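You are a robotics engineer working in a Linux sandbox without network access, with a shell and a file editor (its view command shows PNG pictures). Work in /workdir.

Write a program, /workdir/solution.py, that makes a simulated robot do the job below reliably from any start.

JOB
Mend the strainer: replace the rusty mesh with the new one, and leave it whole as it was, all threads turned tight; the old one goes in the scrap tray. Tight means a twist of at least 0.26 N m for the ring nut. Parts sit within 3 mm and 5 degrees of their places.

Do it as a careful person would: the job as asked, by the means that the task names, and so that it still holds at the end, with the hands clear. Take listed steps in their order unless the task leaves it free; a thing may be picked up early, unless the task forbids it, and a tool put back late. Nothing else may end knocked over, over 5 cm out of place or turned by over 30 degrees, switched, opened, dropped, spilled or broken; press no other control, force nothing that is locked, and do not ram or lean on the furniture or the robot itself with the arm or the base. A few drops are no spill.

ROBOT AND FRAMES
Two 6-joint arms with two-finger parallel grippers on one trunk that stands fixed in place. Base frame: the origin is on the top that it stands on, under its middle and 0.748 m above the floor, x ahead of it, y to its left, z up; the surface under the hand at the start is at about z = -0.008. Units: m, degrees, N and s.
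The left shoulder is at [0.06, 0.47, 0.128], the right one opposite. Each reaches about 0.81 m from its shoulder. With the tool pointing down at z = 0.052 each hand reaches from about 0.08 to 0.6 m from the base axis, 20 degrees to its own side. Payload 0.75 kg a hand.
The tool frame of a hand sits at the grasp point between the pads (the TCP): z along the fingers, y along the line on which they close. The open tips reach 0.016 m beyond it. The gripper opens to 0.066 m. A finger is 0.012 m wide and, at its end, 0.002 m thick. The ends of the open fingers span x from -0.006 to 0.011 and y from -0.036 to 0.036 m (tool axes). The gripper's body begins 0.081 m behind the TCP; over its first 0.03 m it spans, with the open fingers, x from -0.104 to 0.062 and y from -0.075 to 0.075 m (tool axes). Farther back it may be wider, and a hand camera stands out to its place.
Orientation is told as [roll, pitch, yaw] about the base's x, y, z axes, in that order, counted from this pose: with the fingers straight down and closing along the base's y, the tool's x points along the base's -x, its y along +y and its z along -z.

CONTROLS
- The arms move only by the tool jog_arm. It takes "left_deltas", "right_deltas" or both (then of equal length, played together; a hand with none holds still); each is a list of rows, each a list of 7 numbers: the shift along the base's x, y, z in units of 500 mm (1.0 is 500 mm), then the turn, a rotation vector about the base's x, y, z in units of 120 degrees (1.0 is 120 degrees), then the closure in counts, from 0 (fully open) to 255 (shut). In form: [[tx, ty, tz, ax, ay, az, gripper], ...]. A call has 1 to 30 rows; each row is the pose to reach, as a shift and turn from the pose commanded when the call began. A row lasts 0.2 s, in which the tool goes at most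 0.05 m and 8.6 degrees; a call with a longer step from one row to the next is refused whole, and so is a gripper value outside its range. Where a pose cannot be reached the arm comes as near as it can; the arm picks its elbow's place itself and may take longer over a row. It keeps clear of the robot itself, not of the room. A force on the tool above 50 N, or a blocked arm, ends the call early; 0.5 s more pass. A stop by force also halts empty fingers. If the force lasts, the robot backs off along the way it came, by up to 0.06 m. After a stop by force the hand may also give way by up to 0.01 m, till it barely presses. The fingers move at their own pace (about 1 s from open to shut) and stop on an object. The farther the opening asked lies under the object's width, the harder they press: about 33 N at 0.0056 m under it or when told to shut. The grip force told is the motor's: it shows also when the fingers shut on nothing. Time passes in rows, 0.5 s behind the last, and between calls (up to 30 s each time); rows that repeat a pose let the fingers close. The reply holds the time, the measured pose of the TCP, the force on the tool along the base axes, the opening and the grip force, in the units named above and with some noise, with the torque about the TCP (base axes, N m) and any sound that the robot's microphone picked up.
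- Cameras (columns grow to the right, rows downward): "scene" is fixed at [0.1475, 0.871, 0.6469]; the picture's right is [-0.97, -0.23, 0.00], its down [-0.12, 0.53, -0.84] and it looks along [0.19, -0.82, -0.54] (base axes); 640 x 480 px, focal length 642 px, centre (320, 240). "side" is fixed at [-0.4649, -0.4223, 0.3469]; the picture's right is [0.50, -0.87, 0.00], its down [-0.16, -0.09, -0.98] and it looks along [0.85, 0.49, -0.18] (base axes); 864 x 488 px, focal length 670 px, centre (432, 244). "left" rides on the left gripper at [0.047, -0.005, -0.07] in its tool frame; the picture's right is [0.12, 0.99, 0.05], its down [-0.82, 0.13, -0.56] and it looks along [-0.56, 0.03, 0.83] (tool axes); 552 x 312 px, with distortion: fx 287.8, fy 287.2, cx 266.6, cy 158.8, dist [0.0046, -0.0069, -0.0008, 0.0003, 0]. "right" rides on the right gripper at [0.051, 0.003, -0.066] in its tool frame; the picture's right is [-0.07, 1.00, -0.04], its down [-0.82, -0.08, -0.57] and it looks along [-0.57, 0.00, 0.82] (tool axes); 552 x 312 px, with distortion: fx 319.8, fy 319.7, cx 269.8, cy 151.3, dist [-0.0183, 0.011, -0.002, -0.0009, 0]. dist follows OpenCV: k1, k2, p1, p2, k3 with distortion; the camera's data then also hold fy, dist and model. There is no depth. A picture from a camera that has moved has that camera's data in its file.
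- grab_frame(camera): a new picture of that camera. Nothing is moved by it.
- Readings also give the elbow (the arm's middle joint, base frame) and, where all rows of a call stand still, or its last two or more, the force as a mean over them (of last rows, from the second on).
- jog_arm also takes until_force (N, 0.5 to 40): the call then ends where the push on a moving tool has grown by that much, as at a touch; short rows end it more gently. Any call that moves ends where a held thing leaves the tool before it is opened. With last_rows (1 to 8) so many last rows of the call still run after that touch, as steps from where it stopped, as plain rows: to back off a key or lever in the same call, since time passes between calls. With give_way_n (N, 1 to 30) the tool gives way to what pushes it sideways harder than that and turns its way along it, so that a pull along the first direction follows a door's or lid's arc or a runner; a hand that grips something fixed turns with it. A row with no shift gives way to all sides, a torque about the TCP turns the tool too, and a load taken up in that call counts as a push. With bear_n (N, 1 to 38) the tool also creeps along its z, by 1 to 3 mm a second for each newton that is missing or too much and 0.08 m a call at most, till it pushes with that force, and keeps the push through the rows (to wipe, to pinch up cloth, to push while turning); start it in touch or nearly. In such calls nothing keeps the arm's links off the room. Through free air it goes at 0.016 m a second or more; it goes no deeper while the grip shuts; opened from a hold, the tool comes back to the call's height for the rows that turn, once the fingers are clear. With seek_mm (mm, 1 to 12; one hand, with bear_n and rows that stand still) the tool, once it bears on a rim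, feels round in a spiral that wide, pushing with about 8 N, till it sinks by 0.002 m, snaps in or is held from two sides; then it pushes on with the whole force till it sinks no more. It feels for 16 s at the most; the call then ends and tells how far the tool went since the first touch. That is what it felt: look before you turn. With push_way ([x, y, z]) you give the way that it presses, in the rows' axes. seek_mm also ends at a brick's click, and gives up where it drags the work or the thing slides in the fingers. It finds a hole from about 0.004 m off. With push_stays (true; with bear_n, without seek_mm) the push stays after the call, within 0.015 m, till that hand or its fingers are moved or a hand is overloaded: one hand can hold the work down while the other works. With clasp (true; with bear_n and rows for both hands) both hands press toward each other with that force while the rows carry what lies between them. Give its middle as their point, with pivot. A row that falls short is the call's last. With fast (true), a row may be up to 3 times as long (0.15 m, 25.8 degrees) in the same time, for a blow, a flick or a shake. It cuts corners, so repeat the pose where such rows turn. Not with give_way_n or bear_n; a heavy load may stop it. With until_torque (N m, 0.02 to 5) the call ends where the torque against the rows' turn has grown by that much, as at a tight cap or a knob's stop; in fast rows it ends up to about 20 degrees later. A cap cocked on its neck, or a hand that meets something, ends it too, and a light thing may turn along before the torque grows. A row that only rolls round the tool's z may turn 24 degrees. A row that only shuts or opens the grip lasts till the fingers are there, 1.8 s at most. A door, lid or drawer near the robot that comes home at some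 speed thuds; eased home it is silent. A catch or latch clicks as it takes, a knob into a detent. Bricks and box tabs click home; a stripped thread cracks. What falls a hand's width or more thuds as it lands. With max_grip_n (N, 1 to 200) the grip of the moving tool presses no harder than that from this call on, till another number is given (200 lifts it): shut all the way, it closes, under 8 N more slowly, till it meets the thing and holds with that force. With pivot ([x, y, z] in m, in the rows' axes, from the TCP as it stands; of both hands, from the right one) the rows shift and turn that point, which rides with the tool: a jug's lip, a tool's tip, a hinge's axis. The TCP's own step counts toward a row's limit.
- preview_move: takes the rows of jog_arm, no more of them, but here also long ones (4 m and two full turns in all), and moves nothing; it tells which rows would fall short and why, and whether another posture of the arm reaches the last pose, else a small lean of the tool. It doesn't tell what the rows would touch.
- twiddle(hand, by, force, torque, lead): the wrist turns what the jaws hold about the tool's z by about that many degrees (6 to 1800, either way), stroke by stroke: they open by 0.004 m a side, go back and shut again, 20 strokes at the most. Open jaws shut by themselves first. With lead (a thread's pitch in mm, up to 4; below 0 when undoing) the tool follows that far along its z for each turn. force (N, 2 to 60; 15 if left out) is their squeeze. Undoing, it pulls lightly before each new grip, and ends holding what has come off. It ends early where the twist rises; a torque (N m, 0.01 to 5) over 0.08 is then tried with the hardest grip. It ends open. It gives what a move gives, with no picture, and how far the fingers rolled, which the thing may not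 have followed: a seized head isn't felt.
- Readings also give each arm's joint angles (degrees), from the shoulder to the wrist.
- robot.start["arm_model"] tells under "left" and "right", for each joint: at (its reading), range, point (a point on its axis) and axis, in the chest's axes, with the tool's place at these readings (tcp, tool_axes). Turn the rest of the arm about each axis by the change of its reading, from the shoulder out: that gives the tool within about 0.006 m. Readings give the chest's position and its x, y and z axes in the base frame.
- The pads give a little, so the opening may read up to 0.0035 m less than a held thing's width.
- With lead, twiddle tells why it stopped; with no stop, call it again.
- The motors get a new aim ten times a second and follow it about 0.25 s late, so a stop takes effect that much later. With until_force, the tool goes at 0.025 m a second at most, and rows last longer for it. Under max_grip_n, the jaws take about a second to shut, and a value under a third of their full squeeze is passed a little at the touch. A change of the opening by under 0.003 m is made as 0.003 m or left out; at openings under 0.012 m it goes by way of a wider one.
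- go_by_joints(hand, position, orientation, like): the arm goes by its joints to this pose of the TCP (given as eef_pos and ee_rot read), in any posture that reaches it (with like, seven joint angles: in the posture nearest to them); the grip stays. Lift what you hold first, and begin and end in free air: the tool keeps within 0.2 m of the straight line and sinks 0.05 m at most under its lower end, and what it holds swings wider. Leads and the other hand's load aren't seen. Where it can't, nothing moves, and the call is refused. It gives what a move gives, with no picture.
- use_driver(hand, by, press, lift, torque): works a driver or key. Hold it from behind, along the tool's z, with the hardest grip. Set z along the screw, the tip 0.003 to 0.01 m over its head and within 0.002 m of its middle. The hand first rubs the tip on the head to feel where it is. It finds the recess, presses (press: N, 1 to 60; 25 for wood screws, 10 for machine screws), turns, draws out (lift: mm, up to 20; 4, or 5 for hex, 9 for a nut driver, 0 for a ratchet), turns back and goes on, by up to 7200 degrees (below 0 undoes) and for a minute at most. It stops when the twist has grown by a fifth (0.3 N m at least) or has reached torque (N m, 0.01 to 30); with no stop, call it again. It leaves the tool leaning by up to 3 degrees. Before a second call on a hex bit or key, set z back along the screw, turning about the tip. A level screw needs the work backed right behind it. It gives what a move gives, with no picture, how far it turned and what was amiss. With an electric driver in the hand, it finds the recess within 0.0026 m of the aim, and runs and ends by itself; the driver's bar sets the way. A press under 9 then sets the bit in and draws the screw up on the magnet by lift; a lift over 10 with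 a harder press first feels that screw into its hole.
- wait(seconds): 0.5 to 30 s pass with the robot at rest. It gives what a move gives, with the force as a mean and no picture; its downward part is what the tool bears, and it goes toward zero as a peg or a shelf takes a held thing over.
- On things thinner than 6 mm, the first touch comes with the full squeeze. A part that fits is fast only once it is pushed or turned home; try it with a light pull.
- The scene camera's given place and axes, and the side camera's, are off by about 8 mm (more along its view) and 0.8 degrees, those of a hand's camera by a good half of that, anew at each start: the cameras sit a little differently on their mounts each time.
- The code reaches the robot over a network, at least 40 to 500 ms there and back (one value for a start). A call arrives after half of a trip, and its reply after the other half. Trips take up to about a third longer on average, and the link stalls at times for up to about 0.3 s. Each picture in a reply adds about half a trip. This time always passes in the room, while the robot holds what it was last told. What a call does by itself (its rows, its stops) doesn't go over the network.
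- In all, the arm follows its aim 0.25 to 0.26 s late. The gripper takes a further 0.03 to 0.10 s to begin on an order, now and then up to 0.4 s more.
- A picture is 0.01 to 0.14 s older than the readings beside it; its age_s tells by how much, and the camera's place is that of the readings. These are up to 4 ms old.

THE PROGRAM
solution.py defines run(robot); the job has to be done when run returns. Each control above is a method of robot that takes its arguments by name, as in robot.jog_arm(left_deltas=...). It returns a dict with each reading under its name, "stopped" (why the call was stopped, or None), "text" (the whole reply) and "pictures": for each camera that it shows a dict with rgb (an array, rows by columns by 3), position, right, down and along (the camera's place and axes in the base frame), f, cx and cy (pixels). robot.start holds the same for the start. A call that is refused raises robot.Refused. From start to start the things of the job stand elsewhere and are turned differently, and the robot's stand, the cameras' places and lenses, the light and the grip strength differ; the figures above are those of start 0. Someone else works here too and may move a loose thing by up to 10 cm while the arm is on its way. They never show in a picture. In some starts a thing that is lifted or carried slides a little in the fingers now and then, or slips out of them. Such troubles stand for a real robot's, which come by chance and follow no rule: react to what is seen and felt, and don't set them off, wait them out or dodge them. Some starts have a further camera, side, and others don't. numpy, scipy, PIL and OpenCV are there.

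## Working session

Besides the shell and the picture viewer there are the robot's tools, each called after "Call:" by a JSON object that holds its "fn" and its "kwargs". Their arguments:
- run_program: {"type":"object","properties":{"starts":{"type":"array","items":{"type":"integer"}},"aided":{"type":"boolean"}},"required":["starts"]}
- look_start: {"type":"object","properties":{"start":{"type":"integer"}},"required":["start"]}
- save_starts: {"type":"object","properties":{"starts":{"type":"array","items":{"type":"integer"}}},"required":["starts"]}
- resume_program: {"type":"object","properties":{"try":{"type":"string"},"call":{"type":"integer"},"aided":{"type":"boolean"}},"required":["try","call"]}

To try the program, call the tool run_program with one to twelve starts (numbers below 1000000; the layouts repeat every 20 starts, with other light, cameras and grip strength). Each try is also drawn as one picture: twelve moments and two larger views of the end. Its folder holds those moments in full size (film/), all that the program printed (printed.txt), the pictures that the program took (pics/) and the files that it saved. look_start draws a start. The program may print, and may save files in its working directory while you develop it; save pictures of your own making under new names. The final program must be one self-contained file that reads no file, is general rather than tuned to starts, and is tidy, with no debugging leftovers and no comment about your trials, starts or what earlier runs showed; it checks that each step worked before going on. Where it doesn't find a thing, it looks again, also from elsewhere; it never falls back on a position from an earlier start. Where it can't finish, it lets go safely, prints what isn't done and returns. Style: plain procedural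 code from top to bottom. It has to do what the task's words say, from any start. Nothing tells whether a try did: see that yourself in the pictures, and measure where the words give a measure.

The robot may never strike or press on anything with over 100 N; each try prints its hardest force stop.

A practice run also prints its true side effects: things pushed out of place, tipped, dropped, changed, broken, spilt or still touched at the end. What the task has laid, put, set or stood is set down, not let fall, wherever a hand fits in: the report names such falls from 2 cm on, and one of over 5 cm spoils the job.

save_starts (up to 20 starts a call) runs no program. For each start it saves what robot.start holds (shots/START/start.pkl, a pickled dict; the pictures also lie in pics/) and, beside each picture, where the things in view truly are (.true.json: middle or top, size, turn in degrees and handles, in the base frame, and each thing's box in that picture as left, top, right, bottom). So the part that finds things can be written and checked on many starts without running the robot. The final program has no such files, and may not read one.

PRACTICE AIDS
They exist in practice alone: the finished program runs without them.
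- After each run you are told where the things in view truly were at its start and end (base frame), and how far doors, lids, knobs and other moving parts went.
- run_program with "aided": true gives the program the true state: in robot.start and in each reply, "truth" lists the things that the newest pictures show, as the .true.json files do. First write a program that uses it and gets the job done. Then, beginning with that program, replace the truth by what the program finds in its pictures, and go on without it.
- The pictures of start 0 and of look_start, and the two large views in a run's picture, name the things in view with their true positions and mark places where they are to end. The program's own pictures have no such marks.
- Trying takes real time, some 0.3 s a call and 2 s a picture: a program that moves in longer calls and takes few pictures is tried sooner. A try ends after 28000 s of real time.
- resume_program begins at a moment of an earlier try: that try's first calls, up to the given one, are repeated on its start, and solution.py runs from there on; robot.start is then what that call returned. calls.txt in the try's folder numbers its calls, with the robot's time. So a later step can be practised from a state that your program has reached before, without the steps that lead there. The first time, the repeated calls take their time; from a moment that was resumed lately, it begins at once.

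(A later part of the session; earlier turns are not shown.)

```bash
cd /workdir; ls; ls v3 v2; wc v3/*.py; cat v3/a_motion.py
```

```text
__pycache__
dev
mk.sh
mk2.sh
mont.py
pics
res.py
runs
shots
solution.py
start0
tab.py
v2
v3
v2:
a_motion.py
b2_scan.py
b_vision.py
c_shapes.py
dbg.py
pre.py
state.py
x1.py
x2.py
x3.py
x4.py
x5.py
x6.py
x7.py
x8.py
xlib.py

v3:
a_motion.py
b_vision.py
c_shapes.py
d_room.py
dbg.py
e_find.py
f_handle.py
g_job.py
pre.py
  278  1227  9595 v3/a_motion.py
  314  2244 16210 v3/b_vision.py
   30   247  1911 v3/c_shapes.py
  112   713  4715 v3/d_room.py
   36   233  2202 v3/dbg.py
  220  1470 10877 v3/e_find.py
    0     0     0 v3/f_handle.py
   12    84   698 v3/g_job.py
   14    44   889 v3/pre.py
 1016  6262 47097 total
import types

import cv2
import numpy as np
from scipy.optimize import least_squares
from scipy.spatial.transform import Rotation

# Lengths are in millimetres and angles in degrees throughout.
HANDS = ("left", "right")
JOINTS = [0, 1, 3, 4, 5, 6]
DOWN = np.diag([-1.0, 1.0, -1.0])
UP = np.array([0.0, 0.0, 1.0])
WRIST_REACH = 597.0
WIDE = 66.0

# Lead of each joint's aim over its reading while the joint runs forward or backward.
LEAD_FORWARD = np.array([0.15, -0.25, 0.05, 0.1, 0.18, 0.2])
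LEAD_BACKWARD = np.array([-0.15, -1.75, -0.75, -0.1, -0.14, -0.2])
LEAD_MIDDLE = (LEAD_FORWARD + LEAD_BACKWARD) / 2

S = types.SimpleNamespace()


class Trouble(Exception):
    """A step went wrong."""


# ---------------------------------------------------------------- geometry

def turn(vector):
    return Rotation.from_rotvec(vector, degrees=True).as_matrix()


def turn_of(matrix):
    return Rotation.from_matrix(matrix).as_rotvec(degrees=True)


def about_z(angle):
    return turn([0, 0, angle])


def norm(vector):
    return float(np.linalg.norm(vector))


def wrap(angle, period=360):
    return (angle + period / 2) % period - period / 2


def bearing(vector):
    return float(np.degrees(np.arctan2(vector[1], vector[0])))


def turn_onto(a, b):
    """The shortest turn that takes one direction to another."""
    axis = np.cross(a, b)
    return turn(axis * np.degrees(np.arctan2(norm(axis), a @ b)) / max(norm(axis), 1e-9))


def posture(yaw, tilt=0.0):
    """Tool axes: fingers down, tilted forward toward the yaw, with the camera behind them."""
    return about_z(yaw) @ turn([0, -tilt, 0]) @ DOWN


def yaw_of(R):
    return bearing(R[:, 1]) - 90


# ---------------------------------------------------------------- arm model

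def arm_model(start, hand):
    data = start["arm_model"][hand]
    chest = np.array(start["chest position"])
    axes = np.array(data["axis"])[JOINTS]
    return types.SimpleNamespace(
        at=np.array(data["at"])[JOINTS],
        points=(np.array(data["point"])[JOINTS] + chest) * 1000,
        axes=axes / np.linalg.norm(axes, axis=1)[:, None],
        tcp=(np.array(data["tcp"]) + chest) * 1000,
        tool=Rotation.from_matrix(np.array(data["tool_axes"]).T).as_matrix())


def forward(hand, angles):
    """Tool place, tool axes and Jacobian (per radian) at these joint angles."""
    arm = S.arm[hand]
    R, t, axes, points = np.eye(3), np.zeros(3), [], []
    for axis, point, step in zip(arm.axes, arm.points, turn(arm.axes * (angles - arm.at)[:, None])):
        axes.append(R @ axis)
        points.append(R @ point + t)
        t, R = t + R @ (point - step @ point), R @ step
    p = R @ arm.tcp + t
    return p, R @ arm.tool, np.hstack([np.cross(axes, p - np.array(points)), axes]).T


def inverse(hand, p, R, angles):
    angles = np.array(angles, float)
    weight = np.array([1, 1, 1, 1000, 1000, 1000.0])
    for _ in range(40):
        p0, R0, J = forward(hand, angles)
        error = np.r_[p - p0, np.radians(turn_of(R @ R0.T))] * weight
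        if np.abs(error).max() < 0.005:
            break
        J = J * weight[:, None]
        step = np.degrees(np.linalg.solve(J.T @ J + np.eye(6), J.T @ error))
        angles += step * min(1, 15 / max(np.abs(step).max(), 1e-9))
    return angles


def shoulder(hand):
    return S.arm[hand].points[1]


def outward(hand, p):
    return bearing(p - shoulder(hand))


def stretch(hand, p, R=DOWN):
    """Distance from the shoulder to the wrist with the tool at this pose."""
    arm = S.arm[hand]
    length = (arm.tcp - arm.points[4]) @ arm.tool[:, 2]
    return norm(p - length * R[:, 2] - shoulder(hand))


# ---------------------------------------------------------------- readings

def read_pose(hand):
    angles = S.reply[hand + "_ee_rot"]
    return np.array(S.reply[hand + "_eef_pos"]) * 1000, Rotation.from_euler("xyz", angles, degrees=True).as_matrix() @ DOWN


def read_joints(hand):
    return inverse(hand, *read_pose(hand), np.array(S.reply[hand + "_joint angles"])[JOINTS])


def place(hand):
    return read_pose(hand)[0]


def opening(hand):
    return S.reply[hand + "_width"] * 1000


def support(hand):
    """Upward force on the tool."""
    return S.reply[hand + "_contact_force"][2]


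def twist(hand):
    """Torque on the tool, anticlockwise seen from above."""
    return S.reply[hand + "_ft_torque"][2]


def wrist(hand):
    """How far the wrist is rolled from its middle, anticlockwise seen from above."""
    angles = read_joints(hand)
    return angles[5] * np.sign(forward(hand, angles)[2][5, 5])


def lean(hand, p):
    """Turn from the tool axes as read to the true ones; it swings with the arm."""
    swing = about_z(outward(hand, p))
    return swing @ S.lean[hand] @ swing.T


def tool_axes(hand):
    p, R = read_pose(hand)
    return lean(hand, p) @ R


# ---------------------------------------------------------------- moving

def play(hand, poses):
    """Aim the hand at these poses, one row each."""
    for first in range(0, len(poses), 30):
        p0, R0 = S.aim[hand]
        part = poses[first:first + 30]
        rows = [[*((p - p0) / 500).tolist(), *(turn_of(R @ R0.T) / 120).tolist(), S.closure[hand]] for p, R in part]
        S.reply = S.robot.jog_arm(**{hand + "_deltas": rows})
        S.aim[hand] = part[-1]
        if S.reply["stopped"]:
            S.aim[hand] = forward(hand, read_joints(hand) + LEAD_MIDDLE)[:2]
            raise Trouble("the %s arm was stopped: %s" % (hand, S.reply["stopped"]))


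def lead(hand):
    angles = read_joints(hand)
    return inverse(hand, *S.aim[hand], angles) - angles


def glide(hand, p, R, step=30.0):
    """Go straight to a pose (R: true axes), giving each joint the lead that its friction needs."""
    p = np.array(p, float)
    R = lean(hand, p).T @ R
    if stretch(hand, p, R) > WRIST_REACH:
        raise Trouble("a pose is out of reach")
    p0, R0 = read_pose(hand)
    swing = turn_of(R @ R0.T)
    count = int(max(1, np.ceil(norm(p - p0) / step), np.ceil(norm(swing) / 6)))
    path = [read_joints(hand)]
    for part in np.arange(1, count + 1) / count:
        path.append(inverse(hand, p0 + part * (p - p0), turn(part * swing) @ R0, path[-1]))
    extra = lead(hand)
    aims, mark = [], path[0]
    for before, angles in zip(path, path[1:]):
        run = angles - mark
        extra = np.where(run > 0.12, np.maximum(np.minimum(extra, LEAD_FORWARD + 0.5), LEAD_FORWARD), extra)
        extra = np.where(run < -0.12, np.minimum(np.maximum(extra, LEAD_BACKWARD - 0.5), LEAD_BACKWARD), extra)
        mark = np.where(np.abs(run) > 0.12, angles, mark)
        aims += [angles + extra] if aims else [before + extra, angles + extra]
    poses = [S.aim[hand]]
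    for angles in aims:
        (pa, Ra), (pb, Rb, _) = poses[-1], forward(hand, angles)
        swing = turn_of(Rb @ Ra.T)
        count = int(max(1, np.ceil(norm(pb - pa) / 48), np.ceil(norm(swing) / 8.3)))
        poses += [(pa + part * (pb - pa), turn(part * swing) @ Ra) for part in np.arange(1, count + 1) / count]
    play(hand, poses[1:])
    angles, extra = read_joints(hand), lead(hand)
    run = path[-1] - path[max(0, len(path) - 3)]
    usual = np.where(run > 0, LEAD_FORWARD + 0.05, LEAD_BACKWARD - 0.05)
    extra = np.where(np.abs(run) > 1.5, (extra + usual) / 2, extra)
    S.aim[hand] = forward(hand, angles + np.clip(extra, LEAD_BACKWARD - 0.7, LEAD_FORWARD + 0.5))[:2]


def settle(hand, p, R, across=0.7, height=1.5, tries=4, step=12.0):
    """Glide until the reading is at the pose."""
    for _ in range(tries):
        miss = place(hand) - p
        if norm(miss[:2]) < across and abs(miss[2]) < height and norm(turn_of(tool_axes(hand) @ R.T)) < 1.2:
            return
        glide(hand, p, R, step)


def creep(hand, p, R, loaded):
    """One short step toward a pose; under load the shoulder and elbow keep what they push with."""
    angles, extra = read_joints(hand), lead(hand)
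    run = inverse(hand, p, lean(hand, p).T @ R, angles) - angles
    fresh = np.where(run > 0.08, np.clip(extra, LEAD_FORWARD, LEAD_FORWARD + 0.6), extra)
    fresh = np.where(run < -0.08, np.clip(extra, LEAD_BACKWARD - 0.6, LEAD_BACKWARD), fresh)
    if loaded:
        fresh[1:3] = extra[1:3]
    play(hand, [forward(hand, angles + run + fresh)[:2]] * 2)


def feel(hand, p, R, force, step=2.0):
    """Creep straight up or down to a place; tells whether this force held the tool back before it."""
    way = np.sign(p[2] - place(hand)[2])
    for _ in range(int(abs(p[2] - place(hand)[2]) / step + force / 2 + 8)):
        height = place(hand)[2]
        creep(hand, np.r_[p[:2], height + way * step], R, loaded=-way * support(hand) > 5)
        if way * (place(hand)[2] - p[2]) > 0:
            return False
        if -way * support(hand) > force + 8 * max(0, way * (place(hand)[2] - height) - 0.6):
            break
    return True


def nudge(hand, rise=0.0, rows=2):
    """Raise or lower the aim, whatever the tool meets."""
    p, R = S.aim[hand]
    play(hand, [(p + rise * UP, R)] * rows)


def slacken(hand):
    """Put every joint's aim in the middle of its friction band."""
    play(hand, [forward(hand, read_joints(hand) + LEAD_MIDDLE)[:2]] * 2)


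def grip(hand, width):
    S.closure[hand] = int(round(255 * (1 - width / WIDE)))
    nudge(hand)
    return opening(hand)


def roll(hand, angle, step=20.0, rise=0.0):
    """Turn the wrist alone; positive is anticlockwise seen from above."""
    p, R = S.aim[hand]
    count = int(max(1, np.ceil(abs(angle) / step)))
    play(hand, [(p + part * rise * UP, turn(-R[:, 2] * angle * part) @ R) for part in np.arange(1, count + 1) / count])
```

```bash
cd /workdir; cat v3/b_vision.py v3/c_shapes.py
```

```text
# ---------------------------------------------------------------- cameras

def camera_axes(picture):
    return Rotation.from_matrix(np.array([picture["right"], picture["down"], picture["along"]]).T).as_matrix()


def project(picture, points):
    """Pixels of points given in the camera's axes."""
    depth = np.maximum(points[..., 2], 1e-3)
    x, y = points[..., 0] / depth, points[..., 1] / depth
    k1, k2, p1, p2, k3 = picture.get("dist", np.zeros(5))
    r2 = np.minimum(x * x + y * y, 2.5)
    scale = 1 + k1 * r2 + k2 * r2 ** 2 + k3 * r2 ** 3
    x, y = (x * scale + 2 * p1 * x * y + p2 * (r2 + 2 * x * x), y * scale + p1 * (r2 + 2 * y * y) + 2 * p2 * x * y)
    return np.stack([picture["f"] * x + picture["cx"] - 0.5, picture.get("fy", picture["f"]) * y + picture["cy"] - 0.5], -1)


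def profiles(image, pixels, normals, reach):
    """Slope of the image along a short line through each pixel."""
    offsets = np.arange(-reach - 1, reach + 1.01, 0.5)
    spots = (pixels[:, None] + offsets[None, :, None] * normals[:, None]).astype(np.float32)
    values = cv2.remap(image, spots[..., 0], spots[..., 1], cv2.INTER_LINEAR, borderMode=cv2.BORDER_REPLICATE)
    return offsets[2:-2], (values[:, 4:] - values[:, :-4]) / 2


def peaks(offsets, slopes):
    index, rows = np.clip(slopes.argmax(1), 1, len(offsets) - 2), np.arange(len(slopes))
    a, b, c = slopes[rows, index - 1], slopes[rows, index], slopes[rows, index + 1]
    fine = np.clip(0.5 * (a - c) / np.minimum(a - 2 * b + c, -1e-6), -1, 1)
    return offsets[index] + 0.5 * fine, np.where((b >= a) & (b >= c), b, 0)


# Three edges of a finger in the tool's axes, and the part of each that the camera sees.
FINGER_EDGES = np.array([[[-17.96, 4.61, -30], [-0.83, -0.12, 17]],
                         [[-2, 0.01, 15.14], [8, 0.15, 15.44]],
                         [[7.93, 0.94, 17], [17.42, 21.69, -30]]])
FINGER_SPANS = [np.linspace(0, 0.93, 20), np.linspace(0.25, 0.75, 6), np.linspace(0.05, 0.8, 20)]
FINGER_OUTLINE = np.array([[-27, 7, -55], [-2, -0.3, 16.5], [8.6, -0.3, 16.5], [8.6, 1.5, 16.5],
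                           [21, 29, -46], [21, 90, -46], [-27, 90, -55]])


def calibrate(hand, picture):
    """Find how the hand's camera truly sits from the fingers in its picture."""
    p, R = read_pose(hand)
    spot, axes = R.T @ (np.array(picture["position"]) * 1000 - p), R.T @ camera_axes(picture)
    S.told_mount[hand] = spot, axes
    points, tangents = [], []
    for side in (-1, 1):
        for edge, span in zip(FINGER_EDGES, FINGER_SPANS):
            a, b = (edge + [0, opening(hand) / 2, 0]) * [1, side, 1]
            points.append(a + span[:, None] * (b - a))
            tangents.append(np.tile(side * (b - a) / norm(b - a), (len(span), 1)))
    points, tangents = np.vstack(points), np.vstack(tangents)
    image = np.log(cv2.GaussianBlur(picture["rgb"].astype(np.float32).mean(2), (0, 0), 0.7) + 40)

    def seen(x, where):
        return project(picture, (where - spot - x[:3]) @ (turn(x[3:]) @ axes))

    x, spread = np.zeros(6), np.array([4, 4, 4, 0.3, 0.3, 0.3])
    for reach in (30, 25, 18, 12, 8, 4, 3, 2, 2):
        pixels = seen(x, points)
        along = seen(x, points + 0.1 * tangents) - pixels
        normals = along[:, ::-1] * [1, -1] / np.linalg.norm(along, axis=1)[:, None]
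        offset, strength = peaks(*profiles(image, pixels, normals, reach))
        good = (strength > 0.08) & (pixels > 4).all(1) & (pixels < np.array(image.shape[::-1]) - 5).all(1)
        found = pixels + offset[:, None] * normals
        x = least_squares(lambda y: np.r_[((seen(y, points) - found) * normals).sum(1)[good] / max(0.5, reach / 5), y / spread],
                          x, loss="soft_l1").x
    S.mount[hand] = spot + x[:3], turn(x[3:]) @ axes


def tints_of(picture):
    """Red over green, green over blue and lightness, as logarithms."""
    red, green, blue = np.moveaxis(np.log(cv2.GaussianBlur(picture["rgb"].astype(np.float32), (0, 0), 1.5) + 8), 2, 0)
    return np.array([red - green, green - blue, np.minimum(np.minimum(red, green), blue)])


def white_of(picture):
    """The tint of the lightest part of a picture, which is the white table."""
    tints = tints_of(picture)
    return np.median(tints[:, tints[2] >= np.percentile(tints[2], 92)], axis=1)[:, None, None]


COLOURS = {
    "red": lambda warm, yellow, light: (warm > 0.3) & (yellow < 0.45 * warm),
    "rust": lambda warm, yellow, light: (warm > 0.13) & (yellow > 0),
    "blue": lambda warm, yellow, light: yellow < -0.1,
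    "white": lambda warm, yellow, light: (np.hypot(warm, yellow) < 0.13) & (light > -1.1),
    "yellow": lambda warm, yellow, light: (yellow > 0.15) & (np.abs(warm - 0.04) < 0.12 + 0.1 * yellow),
    "board": lambda warm, yellow, light: np.hypot(warm + 0.24, yellow - 0.12) < 0.15,
    "clear": lambda warm, yellow, light: warm < 0.2,
}


def coloured(view, colour):
    return COLOURS[colour](*view.tints) & ~view.hidden


def edge_maps(image):
    """How much of an edge each pixel is, for eight directions of the edge's normal."""
    gx, gy = [cv2.Sobel(image, cv2.CV_32F, *order, scale=1 / 8) for order in ((1, 0), (0, 1))]
    slopes = np.array([np.linalg.norm(gx * np.cos(a) + gy * np.sin(a), axis=2) for a in np.arange(8) * np.pi / 8], np.float32)
    merit = slopes / (slopes + 8)
    return np.array([cv2.GaussianBlur(layer, (0, 0), 1.0) for layer in merit - np.roll(merit, 4, axis=0)])


def lookup(image, pixels, along=None):
    """Values at these pixels, 0 outside the picture; edge maps also need the way that each edge runs."""
    height, width = image.shape[-2:]
    u, v = np.round(pixels[..., 0]).astype(int), np.round(pixels[..., 1]).astype(int)
    index = np.clip(v, 0, height - 1), np.clip(u, 0, width - 1)
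    if along is not None:
        index = np.round(np.arctan2(along[:, 0], -along[:, 1]) * 8 / np.pi).astype(int) % 8, *index
    return image[index] * ((u >= 0) & (u < width) & (v >= 0) & (v < height))


def make_view(hand, picture, width):
    """A hand camera's picture with the camera's place and axes, and where the fingers hide the scene."""
    told_spot, told_axes = S.told_mount[hand]
    spot, axes = S.mount[hand]
    R = camera_axes(picture) @ told_axes.T
    p = np.array(picture["position"]) * 1000 - R @ told_spot
    tool = lean(hand, p) @ R
    fingers = np.zeros(picture["rgb"].shape[:2], np.uint8)
    plain = {key: value for key, value in picture.items() if key != "dist"}
    for side in (-1, 1):
        corners = (FINGER_OUTLINE + [0, width / 2, 0]) * [1, side, 1]
        cv2.fillPoly(fingers, [np.round(project(plain, (corners - spot) @ axes)).astype(np.int32)], 1)
    hidden = cv2.dilate(fingers, np.ones((7, 7)), borderType=cv2.BORDER_CONSTANT, borderValue=1) > 0
    image = np.log(cv2.GaussianBlur(picture["rgb"].astype(np.float32), (0, 0), 0.8) + 50) * 150
    return types.SimpleNamespace(
        hand=hand, picture=picture, tcp=p, tool=tool, eye=p + tool @ spot, axes=tool @ axes, hidden=hidden,
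        image=image, edges=edge_maps(image), tints=tints_of(picture) - S.white[hand])


def look(hand):
    return make_view(hand, S.robot.grab_frame(camera=hand)["pictures"][hand], opening(hand))


def pixels_of(view, points):
    return project(view.picture, (np.asarray(points, float) - view.eye) @ view.axes)


def rays_of(view, pixels):
    picture = view.picture
    matrix = np.array([[picture["f"], 0, picture["cx"]], [0, picture.get("fy", picture["f"]), picture["cy"]], [0, 0, 1.0]])
    flat = cv2.undistortPoints(np.asarray(pixels, float).reshape(-1, 1, 2) + 0.5, matrix,
                               np.array(picture.get("dist", np.zeros(5)), float)).reshape(-1, 2)
    return np.c_[flat, np.ones(len(flat))] @ view.axes.T


def spots_at(view, pixels, height):
    """Where the rays through these pixels meet a level plane."""
    rays = rays_of(view, pixels)
    return view.eye + rays * ((height - view.eye[2]) / np.minimum(rays[:, 2], -1e-3))[:, None]


# ---------------------------------------------------------------- edge models

def rim(radius, z, count=48):
    angles = np.arange(count) * 2 * np.pi / count
    return (np.c_[radius * np.cos(angles), radius * np.sin(angles), np.full(count, z)],
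            np.c_[-np.sin(angles), np.cos(angles), np.zeros(count)])


def segment(a, b, count):
    a, b = np.array(a, float), np.array(b, float)
    return np.linspace(a, b, count + 2)[1:-1], np.tile((b - a) / norm(b - a), (count, 1))


def flanks(radius, z0, z1, eye, count=8):
    """The two outline edges of an upright cylinder."""
    distance = norm(eye[:2])
    if distance < radius * 1.02:
        return []
    angles = np.arctan2(eye[1], eye[0]) + np.array([-1, 1]) * np.arccos(radius / distance)
    return [segment([x, y, z0], [x, y, z1], count) for x, y in zip(radius * np.cos(angles), radius * np.sin(angles))]


def covered(points, eye, solids, margin=0.15):
    """Which points lie behind one of these upright cylinders (radius, bottom, top)."""
    result, way = np.zeros(len(points), bool), eye - points
    way[:, 2] += 1e-9
    for radius, z0, z1 in solids:
        a, b = (z0 + margin - points[:, 2]) / way[:, 2], (z1 - margin - points[:, 2]) / way[:, 2]
        low, high = np.maximum(np.minimum(a, b), 0), np.minimum(np.maximum(a, b), 1)
        nearest = np.clip(-(points[:, :2] * way[:, :2]).sum(1) / (way[:, :2] ** 2).sum(1), low, high)
        result |= (low < high) & (np.linalg.norm(points[:, :2] + nearest[:, None] * way[:, :2], axis=1) < radius - margin)
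    return result


def join(curves):
    return np.vstack([points for points, _ in curves]), np.vstack([tangents for _, tangents in curves])


def head_edges(eye):
    """Foot plate, body and pipe ends of the head; its x runs along the pipes."""
    curves = [rim(26.8, 5.3, 40), *flanks(26.8, 5.3, 40, eye, 4)]
    for side in (-1, 1):
        curves += [segment([-45.5, side * 40, 5.3], [45.5, side * 40, 5.3], 20),
                   segment([side * 54.6, -31, 5.3], [side * 54.6, 31, 5.3], 16)]
    corner, tangents = rim(9.1, 5.3, 16)
    slanted = (np.abs(corner[:, :2]) > 0.1).all(1)
    curves.append((corner[slanted] + np.sign(corner[slanted]) * [45.5, 30.9, 0], tangents[slanted]))
    centre, lay, stand = np.array([0, 0, 24.7]), [1, 2, 0], [2, 0, 1]
    pipe_eye = (eye - centre)[lay]
    corners = np.radians(60 * np.arange(7))
    corners = np.c_[17 * np.cos(corners), 17 * np.sin(corners), np.zeros(7)]
    pipes = []
    for side in (-1, 1):
        pipes += [*flanks(12.75, side * 28, side * 40.6, pipe_eye, 4), *flanks(10.4, side * 52, side * 66, pipe_eye, 4),
                  rim(10.1, side * 66, 24)]
        for a, b in zip(corners, corners[1:]):
            pipes += [segment(a + side * 40.6 * UP, a + side * 52 * UP, 3),
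                      *[segment(a + side * x * UP, b + side * x * UP, 4) for x in (40.6, 52)]]
    points, tangents = join(curves + [(p[:, stand] + centre, t[:, stand]) for p, t in pipes])
    solids = [(12.75, -40.6, 40.6), (10.1, -66, 66), (14.7, 40.6, 52), (14.7, -52, -40.6)]
    keep = ~covered((points - centre)[:, lay], pipe_eye, solids, 0.05) & ~covered(points, eye, [(26.8, 5.3, 45)])
    return points[keep], tangents[keep]


def edges_of(stack, eye):
    """Visible edges of parts stacked on one axis, given as {name: height of its foot}."""
    curves, solids = [], []
    for name, foot in stack.items():
        shape = SHAPES[name]
        if name == "head":
            curves.append(head_edges(eye))
        curves += [rim(radius, foot + z, count) for radius, z, count in shape["rims"]]
        for radius, z0, z1, count in shape["flanks"]:
            curves += flanks(radius, foot + z0, foot + z1, eye, count)
        solids += [(radius, foot + z0, foot + z1) for radius, z0, z1 in shape["solids"]]
    points, tangents = join(curves)
    keep = ~covered(points, eye, solids)
    return points[keep], tangents[keep]


def outline(view, stack, origin, axes):
    """A placed stack's edge points, their pixels and the way that each edge runs in the picture."""
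    points, tangents = edges_of(stack, (view.eye - origin) @ axes)
    points = points @ axes.T + origin
    pixels = pixels_of(view, points)
    along = pixels_of(view, points + 0.05 * tangents @ axes.T) - pixels
    return points, pixels, along / (np.linalg.norm(along, axis=1)[:, None] + 1e-12)


def judge(view, stack, origin, axes):
    """A placed stack with a score for how well the picture bears it out."""
    _, pixels, along = outline(view, stack, origin, axes)
    seen = lookup(~view.hidden, pixels)
    score = (lookup(view.edges, pixels, along) * seen).sum() / max(seen.sum(), 0.3 * len(seen))
    return types.SimpleNamespace(origin=origin, axes=axes, score=float(score), seen=float(seen.mean()))


def track(view, stack, origin, axes, spread, pivot=0.0):
    """Fit a stack's edges to the picture, from a guess with this spread (shift and turn, in the stack's axes)."""
    spread, centre = np.array(spread, float), pivot * UP

    def pose(x):
        R = axes @ turn(x[3:])
        return origin + axes @ (centre + x[:3]) - R @ centre, R

    def measure(x, reach):
        p, R = pose(x)
        points, pixels, along = outline(view, stack, p, R)
        keep = lookup(~view.hidden, pixels)
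        keep[0] |= not keep.any()
        points, pixels, along = (points[keep] - p) @ R, pixels[keep], along[keep]
        normals = along[:, ::-1] * [1, -1]
        lines = [profiles(view.image, pixels + side * along, normals, reach) for side in (-1.2, 0, 1.2)]
        moved = [pixels_of(view, points @ R.T + p) for p, R in map(pose, x + np.eye(6) / 100)]
        return lines[0][0], np.linalg.norm(sum(slopes for _, slopes in lines) / 3, axis=2), ((moved - pixels) * normals).sum(2).T * 100

    offsets, slopes, J = measure(np.zeros(6), 45)
    merit = slopes / (slopes + 12)
    merit -= cv2.blur(merit, (25, 1))
    random, trials, rows = np.random.default_rng(0), np.zeros((1, 6)), np.arange(len(J))
    for count, blur, scale in ((6000, 5, 1), (3000, 3.6, 0.4), (2000, 2.4, 0.16), (1500, 1.6, 0.064)):
        soft = cv2.GaussianBlur(merit, (0, 1), sigmaX=blur, sigmaY=0.01)
        trials = trials[random.integers(len(trials), size=count)] + random.normal(size=(count, 6)) * spread * scale
        index = np.clip(np.round((trials @ J.T - offsets[0]) * 2).astype(int), 0, len(offsets) - 1)
        score = soft[rows, index].mean(1) - 0.001 * ((trials / spread) ** 2).sum(1)
        trials = trials[np.argsort(-score)[:count // 100]]
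    x = trials[0]
    for reach in (3, 2.5, 2, 1.5):
        offsets, slopes, J = measure(x, reach)
        offset, strength = peaks(offsets, slopes)
        step, scale = np.zeros(6), reach / 4
        for _ in range(4):
            miss = J @ step - offset
            weight = (strength > 4) * strength / (strength + 8) / (scale ** 2 + miss ** 2) / 2
            step -= np.linalg.solve(J.T @ (J * weight[:, None]) + np.diag(spread ** -2), J.T @ (weight * miss) + (x + step) / spread ** 2)
        x = x + step
    return judge(view, stack, *pose(x))


def scan(view, stack, origin, axes, reach, plane=np.eye(3)[:, :2]):
    """Score the places of a stack on a plane round a guess; gives (score, origin, axes) for each tile of it."""
    edges, results = view.edges * ~view.hidden, []
    tile = float(np.clip(norm(origin - view.eye) / 6, 20, 45))
    count = int(np.ceil(reach / tile - 0.5))
    for shift in tile * (np.argwhere(np.ones((2 * count + 1,) * 2)) - count):
        p = origin + plane @ shift
        distance = (p - view.eye) @ view.axes[:, 2]
        if norm(shift) > reach + tile / 2 or not 40 < distance < 520 or norm((p - view.eye) @ view.axes[:, :2] * [1, 1.5]) > 1.5 * distance:
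            continue
        points, pixels, along = outline(view, stack, p, axes)
        side = int(np.clip(tile * view.picture["f"] / distance / 1.5, 4, 40))
        steps = (np.argwhere(np.ones((side, side))) + 0.5) / side - 0.5
        J = np.array([pixels_of(view, points + way * tile / 2) - pixels_of(view, points - way * tile / 2) for way in plane.T])
        score = lookup(edges, pixels + np.tensordot(steps, J, 1), along).mean(1)
        results.append((float(score.max()), p + tile * plane @ steps[score.argmax()], axes))
    return results

# Each part as rims (radius, height, points), flanks (radius, from, to, points) and opaque cylinders, from its foot up.
SHAPES = {
    "head": dict(rims=[], flanks=[], solids=[(22.5, 40, 56)]),
    "neck": dict(rims=[(20.1, 56.2, 48), (22.9, 56.4, 48), (26.8, 41.2, 40)], flanks=[], solids=[]),
    "post": dict(rims=[(6.7, 60.4, 24)], flanks=[], solids=[(8.2, 46, 58.5)]),
    "mesh": dict(rims=[(12.5, 54.5, 36), (8.6, 54, 28), (12.5, 0.4, 36), (8.6, 1, 28)], flanks=[(12.5, 0, 55, 12)], solids=[(12.4, 1, 54)]),
    "plug": dict(rims=[(14.3, 10.8, 48), (6.5, 22.8, 16)], flanks=[], solids=[(14.3, 8, 10.8), (6.5, 10.8, 22.8)]),
    "bowl": dict(rims=[(9.1, 83.7, 36), (5.1, 94.2, 20), (3.7, 95.7, 20)], flanks=[(5.2, 85, 94, 5)],
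                 solids=[(9.1, 79.6, 83.7), (5, 83.7, 94.2), (17, 10, 76)]),
    "ring": dict(rims=[(28.4, 19.2, 72), (20.6, 19.2, 48), (28.4, 0.3, 48)], flanks=[], solids=[(28.4, 0.3, 19.2)]),
    "knob": dict(rims=[(24.1, 12.1, 48), (21.6, 16.2, 48), (24.1, -0.5, 48)], flanks=[(24.1, 0, 12, 4)],
                 solids=[(24.1, -0.5, 12.1), (21.6, 12.1, 16.2)]),
}
SEATS = {"head": 0, "neck": 0, "post": 0, "mesh": 46, "plug": 93, "bowl": 50, "ring": 46.8, "knob": 134}


def part(shape, colour, radius, height, hold, width, gape, riders=None):
    """hold: height of the grip over the foot; width: opening that holds it; gape: opening that passes it."""
    return types.SimpleNamespace(shape=shape, colour=colour, radius=radius, height=height, hold=hold, width=width,
                                 gape=gape, stack={shape: 0, **(riders or {})})


PARTS = {
    "knob": part("knob", "red", 24, 16, 18.5, 46.8, WIDE),
    "bowl": part("bowl", "clear", 29, 96, 70, 38.1, WIDE, {"ring": 0}),
    "plug": part("plug", "blue", 15, 23, 27.5, 13.6, 40),
    "old mesh": part("mesh", "rust", 13, 55, 40, 23.4, 48),
    "new mesh": part("mesh", "white", 13, 55, 40, 23.4, 48),
}
```

```bash
cd /workdir; cat v3/d_room.py v3/e_find.py v3/g_job.py
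```

```text
# ---------------------------------------------------------------- getting about

# The hand as boxes in the tool's axes: x from and to, half width beyond the half opening or in all, height over the TCP.
FINGER_BOXES = [(-12, 14, 12, -16), (-22, 20, 28, 5), (-30, 24, 38, 35)]
BODY_BOXES = [(25, 66, 25, 58), (-104, 62, 75, 81)]
MAST_RADIUS, MAST_FOOT_RADIUS, MAST_FOOT_HEIGHT = 22, 52, 100


def floor(hand):
    return S.head[hand][2] if hand in S.head else 0.0


def obstacles(hand, but=()):
    """What is known to stand about, as upright cylinders (place, radius, top)."""
    found = [(np.zeros(3), MAST_FOOT_RADIUS, MAST_FOOT_HEIGHT)]
    found += [(p, PARTS[name].radius, p[2] + PARTS[name].height) for name, p in S.loose.items() if name not in but]
    if S.tray is not None and "tray" not in but:
        found.append((S.tray, 70, S.tray[2] + 18))
    if S.head and "head" not in but:
        seer = hand if hand in S.head else next(iter(S.head))
        head, pipe = S.head[seer], about_z(S.heading[seer])[:, 0]
        top = max(foot + z for name, foot in S.stack.items() for _, _, z in SHAPES[name]["solids"])
        found += [(head, 29, head[2] + top), *[(head + side * 48 * pipe, 20, head[2] + 42) for side in (-1, 1)]]
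    return found


def clearance(p, yaw, gape, others):
    """The least gap between the hand and these obstacles."""
    boxes = [(x0, x1, half + gape / 2, z) for x0, x1, half, z in FINGER_BOXES] + BODY_BOXES
    gaps = [100.0]
    for spot, radius, top in [*others, (np.zeros(3), MAST_RADIUS, 1000)]:
        x, y, _ = (spot - p) @ posture(yaw)
        gaps += [max(np.hypot(max(x0 - x, x - x1, 0), max(abs(y) - half, 0)) - radius, p[2] + z - top) for x0, x1, half, z in boxes]
    return min(gaps)


def stance(hand, p, gape, tilt=0.0, but=()):
    """The tool axes that leave the hand most room at this place."""
    others = obstacles(hand, but)

    def merit(offset):
        yaw = outward(hand, p) + offset
        short = max(0, stretch(hand, p + 35 * UP, posture(yaw, tilt)) - WRIST_REACH + 10)
        return min(clearance(p, yaw, gape, others), 25) - 5 * short - abs(offset) / 30

    return posture(outward(hand, p) + max(range(-105, 106, 15), key=merit), tilt)


def tilt_for(hand, p):
    """The least tilt at which the hand reaches this place."""
    for tilt in range(0, 46, 2):
        if stretch(hand, p, lean(hand, p).T @ posture(outward(hand, p), tilt)) < WRIST_REACH - 12:
            return tilt
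    raise Trouble("the %s hand does not reach that far" % hand)


def drawn_in(hand, p, R):
    """This place, or the nearest one toward the shoulder that the hand reaches."""
    way = about_z(outward(hand, p))[:, 0]
    while stretch(hand, p, lean(hand, p).T @ R) > WRIST_REACH - 5:
        p = p - 3 * way
    return p


def held_pose(hand):
    p, R = place(hand), tool_axes(hand)
    return p + R @ S.held[hand].origin, R @ S.held[hand].axes


def hull(stack, origin, axes):
    """Points round the ends of a placed stack's solids."""
    rims = [rim(radius, foot + z, 16)[0] for name, foot in stack.items() for radius, *ends in SHAPES[name]["solids"] for z in ends]
    return np.vstack(rims) @ axes.T + origin


def safe_height(hand, a, b):
    """The height at which the hand and its load pass over all that stands between two places."""
    hang, held = 16.0, S.held[hand]
    if held:
        hang = max(hang, place(hand)[2] - hull(held.stack, *held_pose(hand))[:, 2].min())
    height, way = floor(hand) + PARTS["new mesh"].height + hang, (b - a)[:2]
    for spot, radius, top in obstacles(hand):
        gap = norm((spot - a)[:2] - way * np.clip((spot - a)[:2] @ way / max(way @ way, 1e-6), 0, 1)) - radius
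        if gap < 135:
            height = max(height, top + hang if gap < 70 else top - 55)
    return height + 16


def travel(hand, p, R):
    """Go to a pose over the top of everything."""
    p0, R0 = place(hand), tool_axes(hand)
    swing = wrap(yaw_of(R) - outward(hand, p)) - wrap(yaw_of(R0) - outward(hand, p0)) + outward(hand, p) - outward(hand, p0)
    if norm((p - p0)[:2]) > 15 or abs(swing) > 20:
        height = safe_height(hand, p0, p)
        a, b = [drawn_in(hand, np.r_[q[:2], max(height, q[2])], Q) for q, Q in ((p0, R0), (p, R))]
        if a[2] > p0[2] + 4:
            glide(hand, a, R0, 15)
        if abs(swing) > 150:
            between = posture(yaw_of(R0) + swing / 2)
            glide(hand, drawn_in(hand, (a + b) / 2, between), between)
        glide(hand, b, R)
        if norm(b - p) < 1:
            return
    glide(hand, p, R, 15)


def withdraw(hand):
    """Move the hand out of the other's way."""
    p = shoulder(hand) * [1, 0.7, 0] + [150, 0, 240]
    travel(hand, p, posture(outward(hand, p)))


# ---------------------------------------------------------------- finding things

SEEN = 0.16


def lose(hand):
    """Note that the held part has left the fingers."""
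    held, S.held[hand] = S.held[hand], None
    S.last_seen[held.name] = np.r_[place(hand)[:2], floor(hand)]
    raise Trouble("the %s has left the fingers" % held.name)


def watch(hand):
    """Take a picture; if the hand holds a part, note how that now sits and leave it out of the view."""
    view, held = look(hand), S.held[hand]
    if held:
        if opening(hand) < 5:
            lose(hand)
        guess = view.tcp + view.tool @ held.origin, view.tool @ held.axes
        pivot = -held.origin @ held.axes[:, 2]
        near, far = [track(view, held.stack, *guess, spread, pivot) for spread in ((1, 0.7, 1, 0.7, 1.5, 0.01), (4, 1, 5, 2, 9, 0.01))]
        fit = far if far.score > near.score + 0.04 else near
        held.origin, held.axes = view.tool.T @ (fit.origin - view.tcp), view.tool.T @ fit.axes
        shadow = np.zeros(view.hidden.shape, np.uint8)
        cv2.fillConvexPoly(shadow, cv2.convexHull(pixels_of(view, hull(held.stack, fit.origin, fit.axes)).astype(np.int32)), 1)
        view.hidden |= cv2.dilate(shadow, np.ones((9, 9))) > 0
    return view


def gaze(hand, spot, height, yaw=None):
    """Look at a spot from this far above it, past the fingers and what they hold."""
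    yaw = outward(hand, spot) if yaw is None else yaw
    back, side = 0.4 * height - 20, 0.42 * (height + 68) if S.held[hand] else 0
    p = max((spot + about_z(yaw) @ [-back, way * side, height] for way in (-1, 1)),
            key=lambda q: min(norm(q[:2]), 200) - stretch(hand, q) / 4)
    p[:2] *= max(1, 155 / norm(p[:2]))
    for _ in range(2):
        p[2] = max(p[2], safe_height(hand, p, p))
        p = drawn_in(hand, p, posture(yaw))
    travel(hand, p, posture(yaw))
    return watch(hand)


def search(hand, near, height, detect, what):
    """Look at a place, then from higher up all round it, until a picture shows the thing."""
    first = outward(hand, near) + 180
    spots = [near + about_z(first + angle)[:, 0] * radius
             for radius, count in ((0, 1), (100, 5), (190, 8)) for angle in np.arange(count) * 360 / count]
    for spot, above in [(near, height)] + [(spot, 235 - near[2]) for spot in spots if -30 < spot[0] < 450]:
        found = detect(gaze(hand, spot, above))
        if found is not None:
            return found
    raise Trouble("the %s is nowhere to be seen" % what)


def best_fit(view, stack, places, spread, pivot, accept=lambda fit: True):
    """The best of the scanned places that a close fit bears out, if any."""
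    places = sorted(places, key=lambda entry: -entry[0])[:8]
    fits = [track(view, stack, origin, axes, spread, pivot) for score, origin, axes in places if score > SEEN * 0.6]
    return max((fit for fit in fits if fit.score > SEEN and fit.seen > 0.6 and accept(fit)), key=lambda fit: fit.score, default=None)


def colour_share(view, name, fit):
    """How much of a placed part has the part's colour."""
    kind = PARTS[name]
    points = np.vstack([rim(0.6 * kind.radius, z * kind.height, 8)[0] for z in (0.3, 0.45, 0.6)])
    pixels = pixels_of(view, points @ fit.axes.T + fit.origin)
    return lookup(coloured(view, kind.colour), pixels).sum() / max(lookup(~view.hidden, pixels).sum(), 6)


def detect_part(view, name, near, reach):
    """A loose part near a place, standing or, if it is a mesh, lying."""
    kind, ground = PARTS[name], np.r_[near[:2], floor(view.hand)]

    def accept(fit):
        return colour_share(view, name, fit) > 0.6 and not any(norm((fit.origin - p)[:2]) < 20 for p in S.mirages)

    places = scan(view, kind.stack, ground, np.eye(3), reach)
    fits = [best_fit(view, kind.stack, places, (2, 2, 3, 1, 1, 0.01), kind.height / 2, accept)]
    if kind.shape == "mesh" and not (fits[0] and fits[0].score > 2 * SEEN):
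        poses = [about_z(yaw) @ turn([0, 90, 0]) for yaw in range(0, 180, 12)]
        places = [entry for axes in poses for entry in scan(view, kind.stack, ground + 8 * UP - 27 * axes[:, 2], axes, reach)]
        fits.append(best_fit(view, kind.stack, places, (4, 2, 2, 4, 1, 0.01), kind.height / 2, accept))
    return max(filter(None, fits), key=lambda fit: fit.score, default=None)


def find_part(hand, name):
    """Search for a loose part and make sure of it from close by."""
    S.loose.pop(name, None)
    S.mirages = []

    def detect(view):
        near = S.last_seen.get(name, view.tcp)
        fit = detect_part(view, name, near, 45) or detect_part(view, name, spots_at(view, [270, 110], floor(hand))[0], view.eye[2])
        if fit and view.tcp[2] - floor(hand) > PARTS[name].height + 100:
            middle = fit.origin + fit.axes[:, 2] * PARTS[name].height / 2
            distant, fit = fit, detect_part(gaze(hand, middle, 100), name, middle, 45)
            S.mirages += [] if fit else [distant.origin]
        return fit

    known = name in S.last_seen
    near = S.last_seen[name] if known else S.head[hand] + [-55, -70, 0]
    fit = search(hand, near, PARTS[name].height + 70 if known else 235, detect, name)
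    middle = fit.origin + fit.axes[:, 2] * PARTS[name].height / 2
    S.loose[name] = S.last_seen[name] = np.r_[middle[:2], floor(hand)]
    return fit


def note_head(view, fit):
    """Take over the head's place and, as the head stands upright, the lean of the hand."""
    hand, level = view.hand, turn_onto(fit.axes[:, 2], UP)
    swing = about_z(outward(hand, view.tcp))
    S.lean[hand] = swing.T @ level @ swing @ S.lean[hand]
    S.head[hand] = view.tcp + level @ (fit.origin - view.tcp)
    S.heading[hand] = bearing(fit.axes[:, 0])
    view.tool, view.axes, view.eye = level @ view.tool, level @ view.axes, view.tcp + level @ (view.eye - view.tcp)


def sight_head(view, spread=(2.5, 2.5, 1.5, 0.3, 0.3, 2.5)):
    """Refresh the head's place from a picture in which it should be about where it was."""
    fit = track(view, S.stack, S.head[view.hand], about_z(S.heading[view.hand]), spread, 60)
    if fit.score < SEEN:
        raise Trouble("the strainer is not where it was")
    note_head(view, fit)


def detect_head(view):
    """The strainer anywhere in a picture: by its knob, or else by its round parts."""
    hand = view.hand
    if "knob" in S.stack:
        _, _, sizes, middles = cv2.connectedComponentsWithStats(coloured(view, "red").astype(np.uint8))
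        spots = spots_at(view, middles, floor(hand) + 146)
        areas = sizes[:, 4] * (((spots - view.eye) @ view.axes[:, 2]) / view.picture["f"]) ** 2
        feet, pivot, spread = spots[(areas > 800) & (areas < 4000) & (sizes[:, 4] > 400)] - 146 * UP, 146, (8, 8, 8, 3, 3, 5)
    else:
        round_parts = {name: foot for name, foot in S.stack.items() if name != "head"}
        places = sorted(scan(view, round_parts, S.head[hand], np.eye(3), 160), key=lambda entry: -entry[0])
        feet, pivot, spread = [origin for _, origin, _ in places[:3]], 60, (3, 3, 4, 1.5, 1.5, 5)
    fits = [track(view, S.stack, foot, about_z(heading), spread, pivot) for foot in feet[:4] for heading in range(-180, 0, 15)]
    return best_fit(view, S.stack, [(fit.score, fit.origin, fit.axes) for fit in fits], (3, 3, 3, 1, 1, 2), pivot)


def find_head(hand):
    """Get a good look at the strainer, searching for it if need be."""
    def detect(view):
        fit = detect_head(view)
        if fit:
            note_head(view, fit)
        return fit

    for _ in range(3):
        if hand in S.head:
            view = gaze(hand, S.head[hand] + 60 * UP, 150 if "bowl" in S.stack else 115)
            fit = track(view, S.stack, S.head[hand], about_z(S.heading[hand]), (6, 6, 5, 1.3, 1.3, 5), 60)
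            if fit.score > SEEN and fit.seen > 0.4:
                note_head(view, fit)
                sight_head(view)
                return view
        near = S.head.get(hand, next(iter(S.head.values()), np.array([210.0, 30, 0])))
        search(hand, near + 60 * UP, 180, detect, "strainer")
    raise Trouble("the strainer cannot be made out")


def gauge(view, shape):
    """How a part sits on the head: its fit, the height of its foot and its slant."""
    head, foot = S.head[view.hand], S.stack.get(shape, SEATS[shape])
    fit = track(view, {shape: 0}, head + foot * UP, np.eye(3), (0.3, 0.3, 3, 1, 1, 0.01), 5)
    return fit, fit.origin[2] - head[2], norm(turn_of(turn_onto(fit.axes[:, 2], UP)))


CELL, CELLS = 5.0, 141


def cells_round(middle):
    """The cells of a level map round a place."""
    steps = (np.arange(CELLS) - CELLS // 2) * CELL
    return middle + np.stack([*np.meshgrid(steps, steps, indexing="ij"), np.zeros((CELLS, CELLS))], -1)


def detect_tray(view):
    """The middle of the tray's floor: a yellow patch of its size with the board round it."""
    cells = cells_round(np.r_[view.tcp[:2], floor(view.hand) + 12])
    pixels = pixels_of(view, cells)
    yellow, board, seen = [lookup(mask, pixels).astype(np.float32) for mask in (coloured(view, "yellow"), coloured(view, "board"), ~view.hidden)]
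    radius = np.hypot(*np.mgrid[-19:20, -19:20]) * CELL
    disc, border = radius < 58, (radius > 76) & (radius < 95)
    score = cv2.filter2D(2 * yellow - seen, -1, disc / disc.sum())
    score *= cv2.filter2D(board - 0.3 * seen - yellow, -1, border / border.sum()) > 0
    best = np.unravel_index(score.argmax(), score.shape)
    return cells[best] - 8 * UP if score[best] > 0.55 else None


def find_tray(hand):
    near = S.head[hand] + [80, -170, 0] if S.tray is None else S.tray
    S.tray = search(hand, near, 220, detect_tray, "scrap tray")


def free_spot(hand, name, apart):
    """A bare place on the board for a part, at least this far from the head."""
    head = S.head[hand]
    cells, free = cells_round(head), np.zeros((CELLS, CELLS), bool)
    p = np.r_[head[:2], max(head[2] + 210, safe_height(hand, head, head))]
    travel(hand, drawn_in(hand, p, DOWN), posture(outward(hand, head)))
    slacken(hand)
    for angle in (0, 50, 100, 150):
        roll(hand, -np.sign(outward(hand, head)) * angle - wrist(hand))
        view = watch(hand)
        free |= lookup(cv2.medianBlur(coloured(view, "board").astype(np.uint8), 5), pixels_of(view, cells)) > 0
    roll(hand, -outward(hand, head) - wrist(hand))
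    room = cv2.distanceTransform(free.astype(np.uint8), cv2.DIST_L2, 5) * CELL
    for spot, radius, _ in obstacles(hand):
        room = np.minimum(room, np.linalg.norm((cells - spot)[..., :2], axis=2) - radius)
    away, out = [np.linalg.norm((cells - spot)[..., :2], axis=2) for spot in (head, shoulder(hand))]
    merit = np.where((away > apart) & (out > 260) & (out < 535), np.minimum(room, 70) - away / 15, -np.inf)
    best = np.unravel_index(merit.argmax(), merit.shape)
    if room[best] < PARTS[name].radius + 12:
        raise Trouble("there is no room to put the %s down" % name)
    return cells[best]
def begin(robot):
    S.robot, S.reply = robot, robot.start
    S.arm = {hand: arm_model(robot.start, hand) for hand in HANDS}
    S.lean = {hand: np.eye(3) for hand in HANDS}
    S.closure, S.held = dict.fromkeys(HANDS, 0), dict.fromkeys(HANDS)
    S.aim = {hand: forward(hand, read_joints(hand) + LEAD_FORWARD)[:2] for hand in HANDS}
    S.white = {hand: white_of(robot.start["pictures"][hand]) for hand in HANDS}
    S.mount, S.told_mount, S.head, S.heading, S.loose, S.last_seen = {}, {}, {}, {}, {}, {}
    S.stack = {name: SEATS[name] for name in ("head", "ring", "bowl", "knob")}
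    S.tray, S.mirages = None, []
    for hand in HANDS:
        calibrate(hand, robot.start["pictures"][hand])
```

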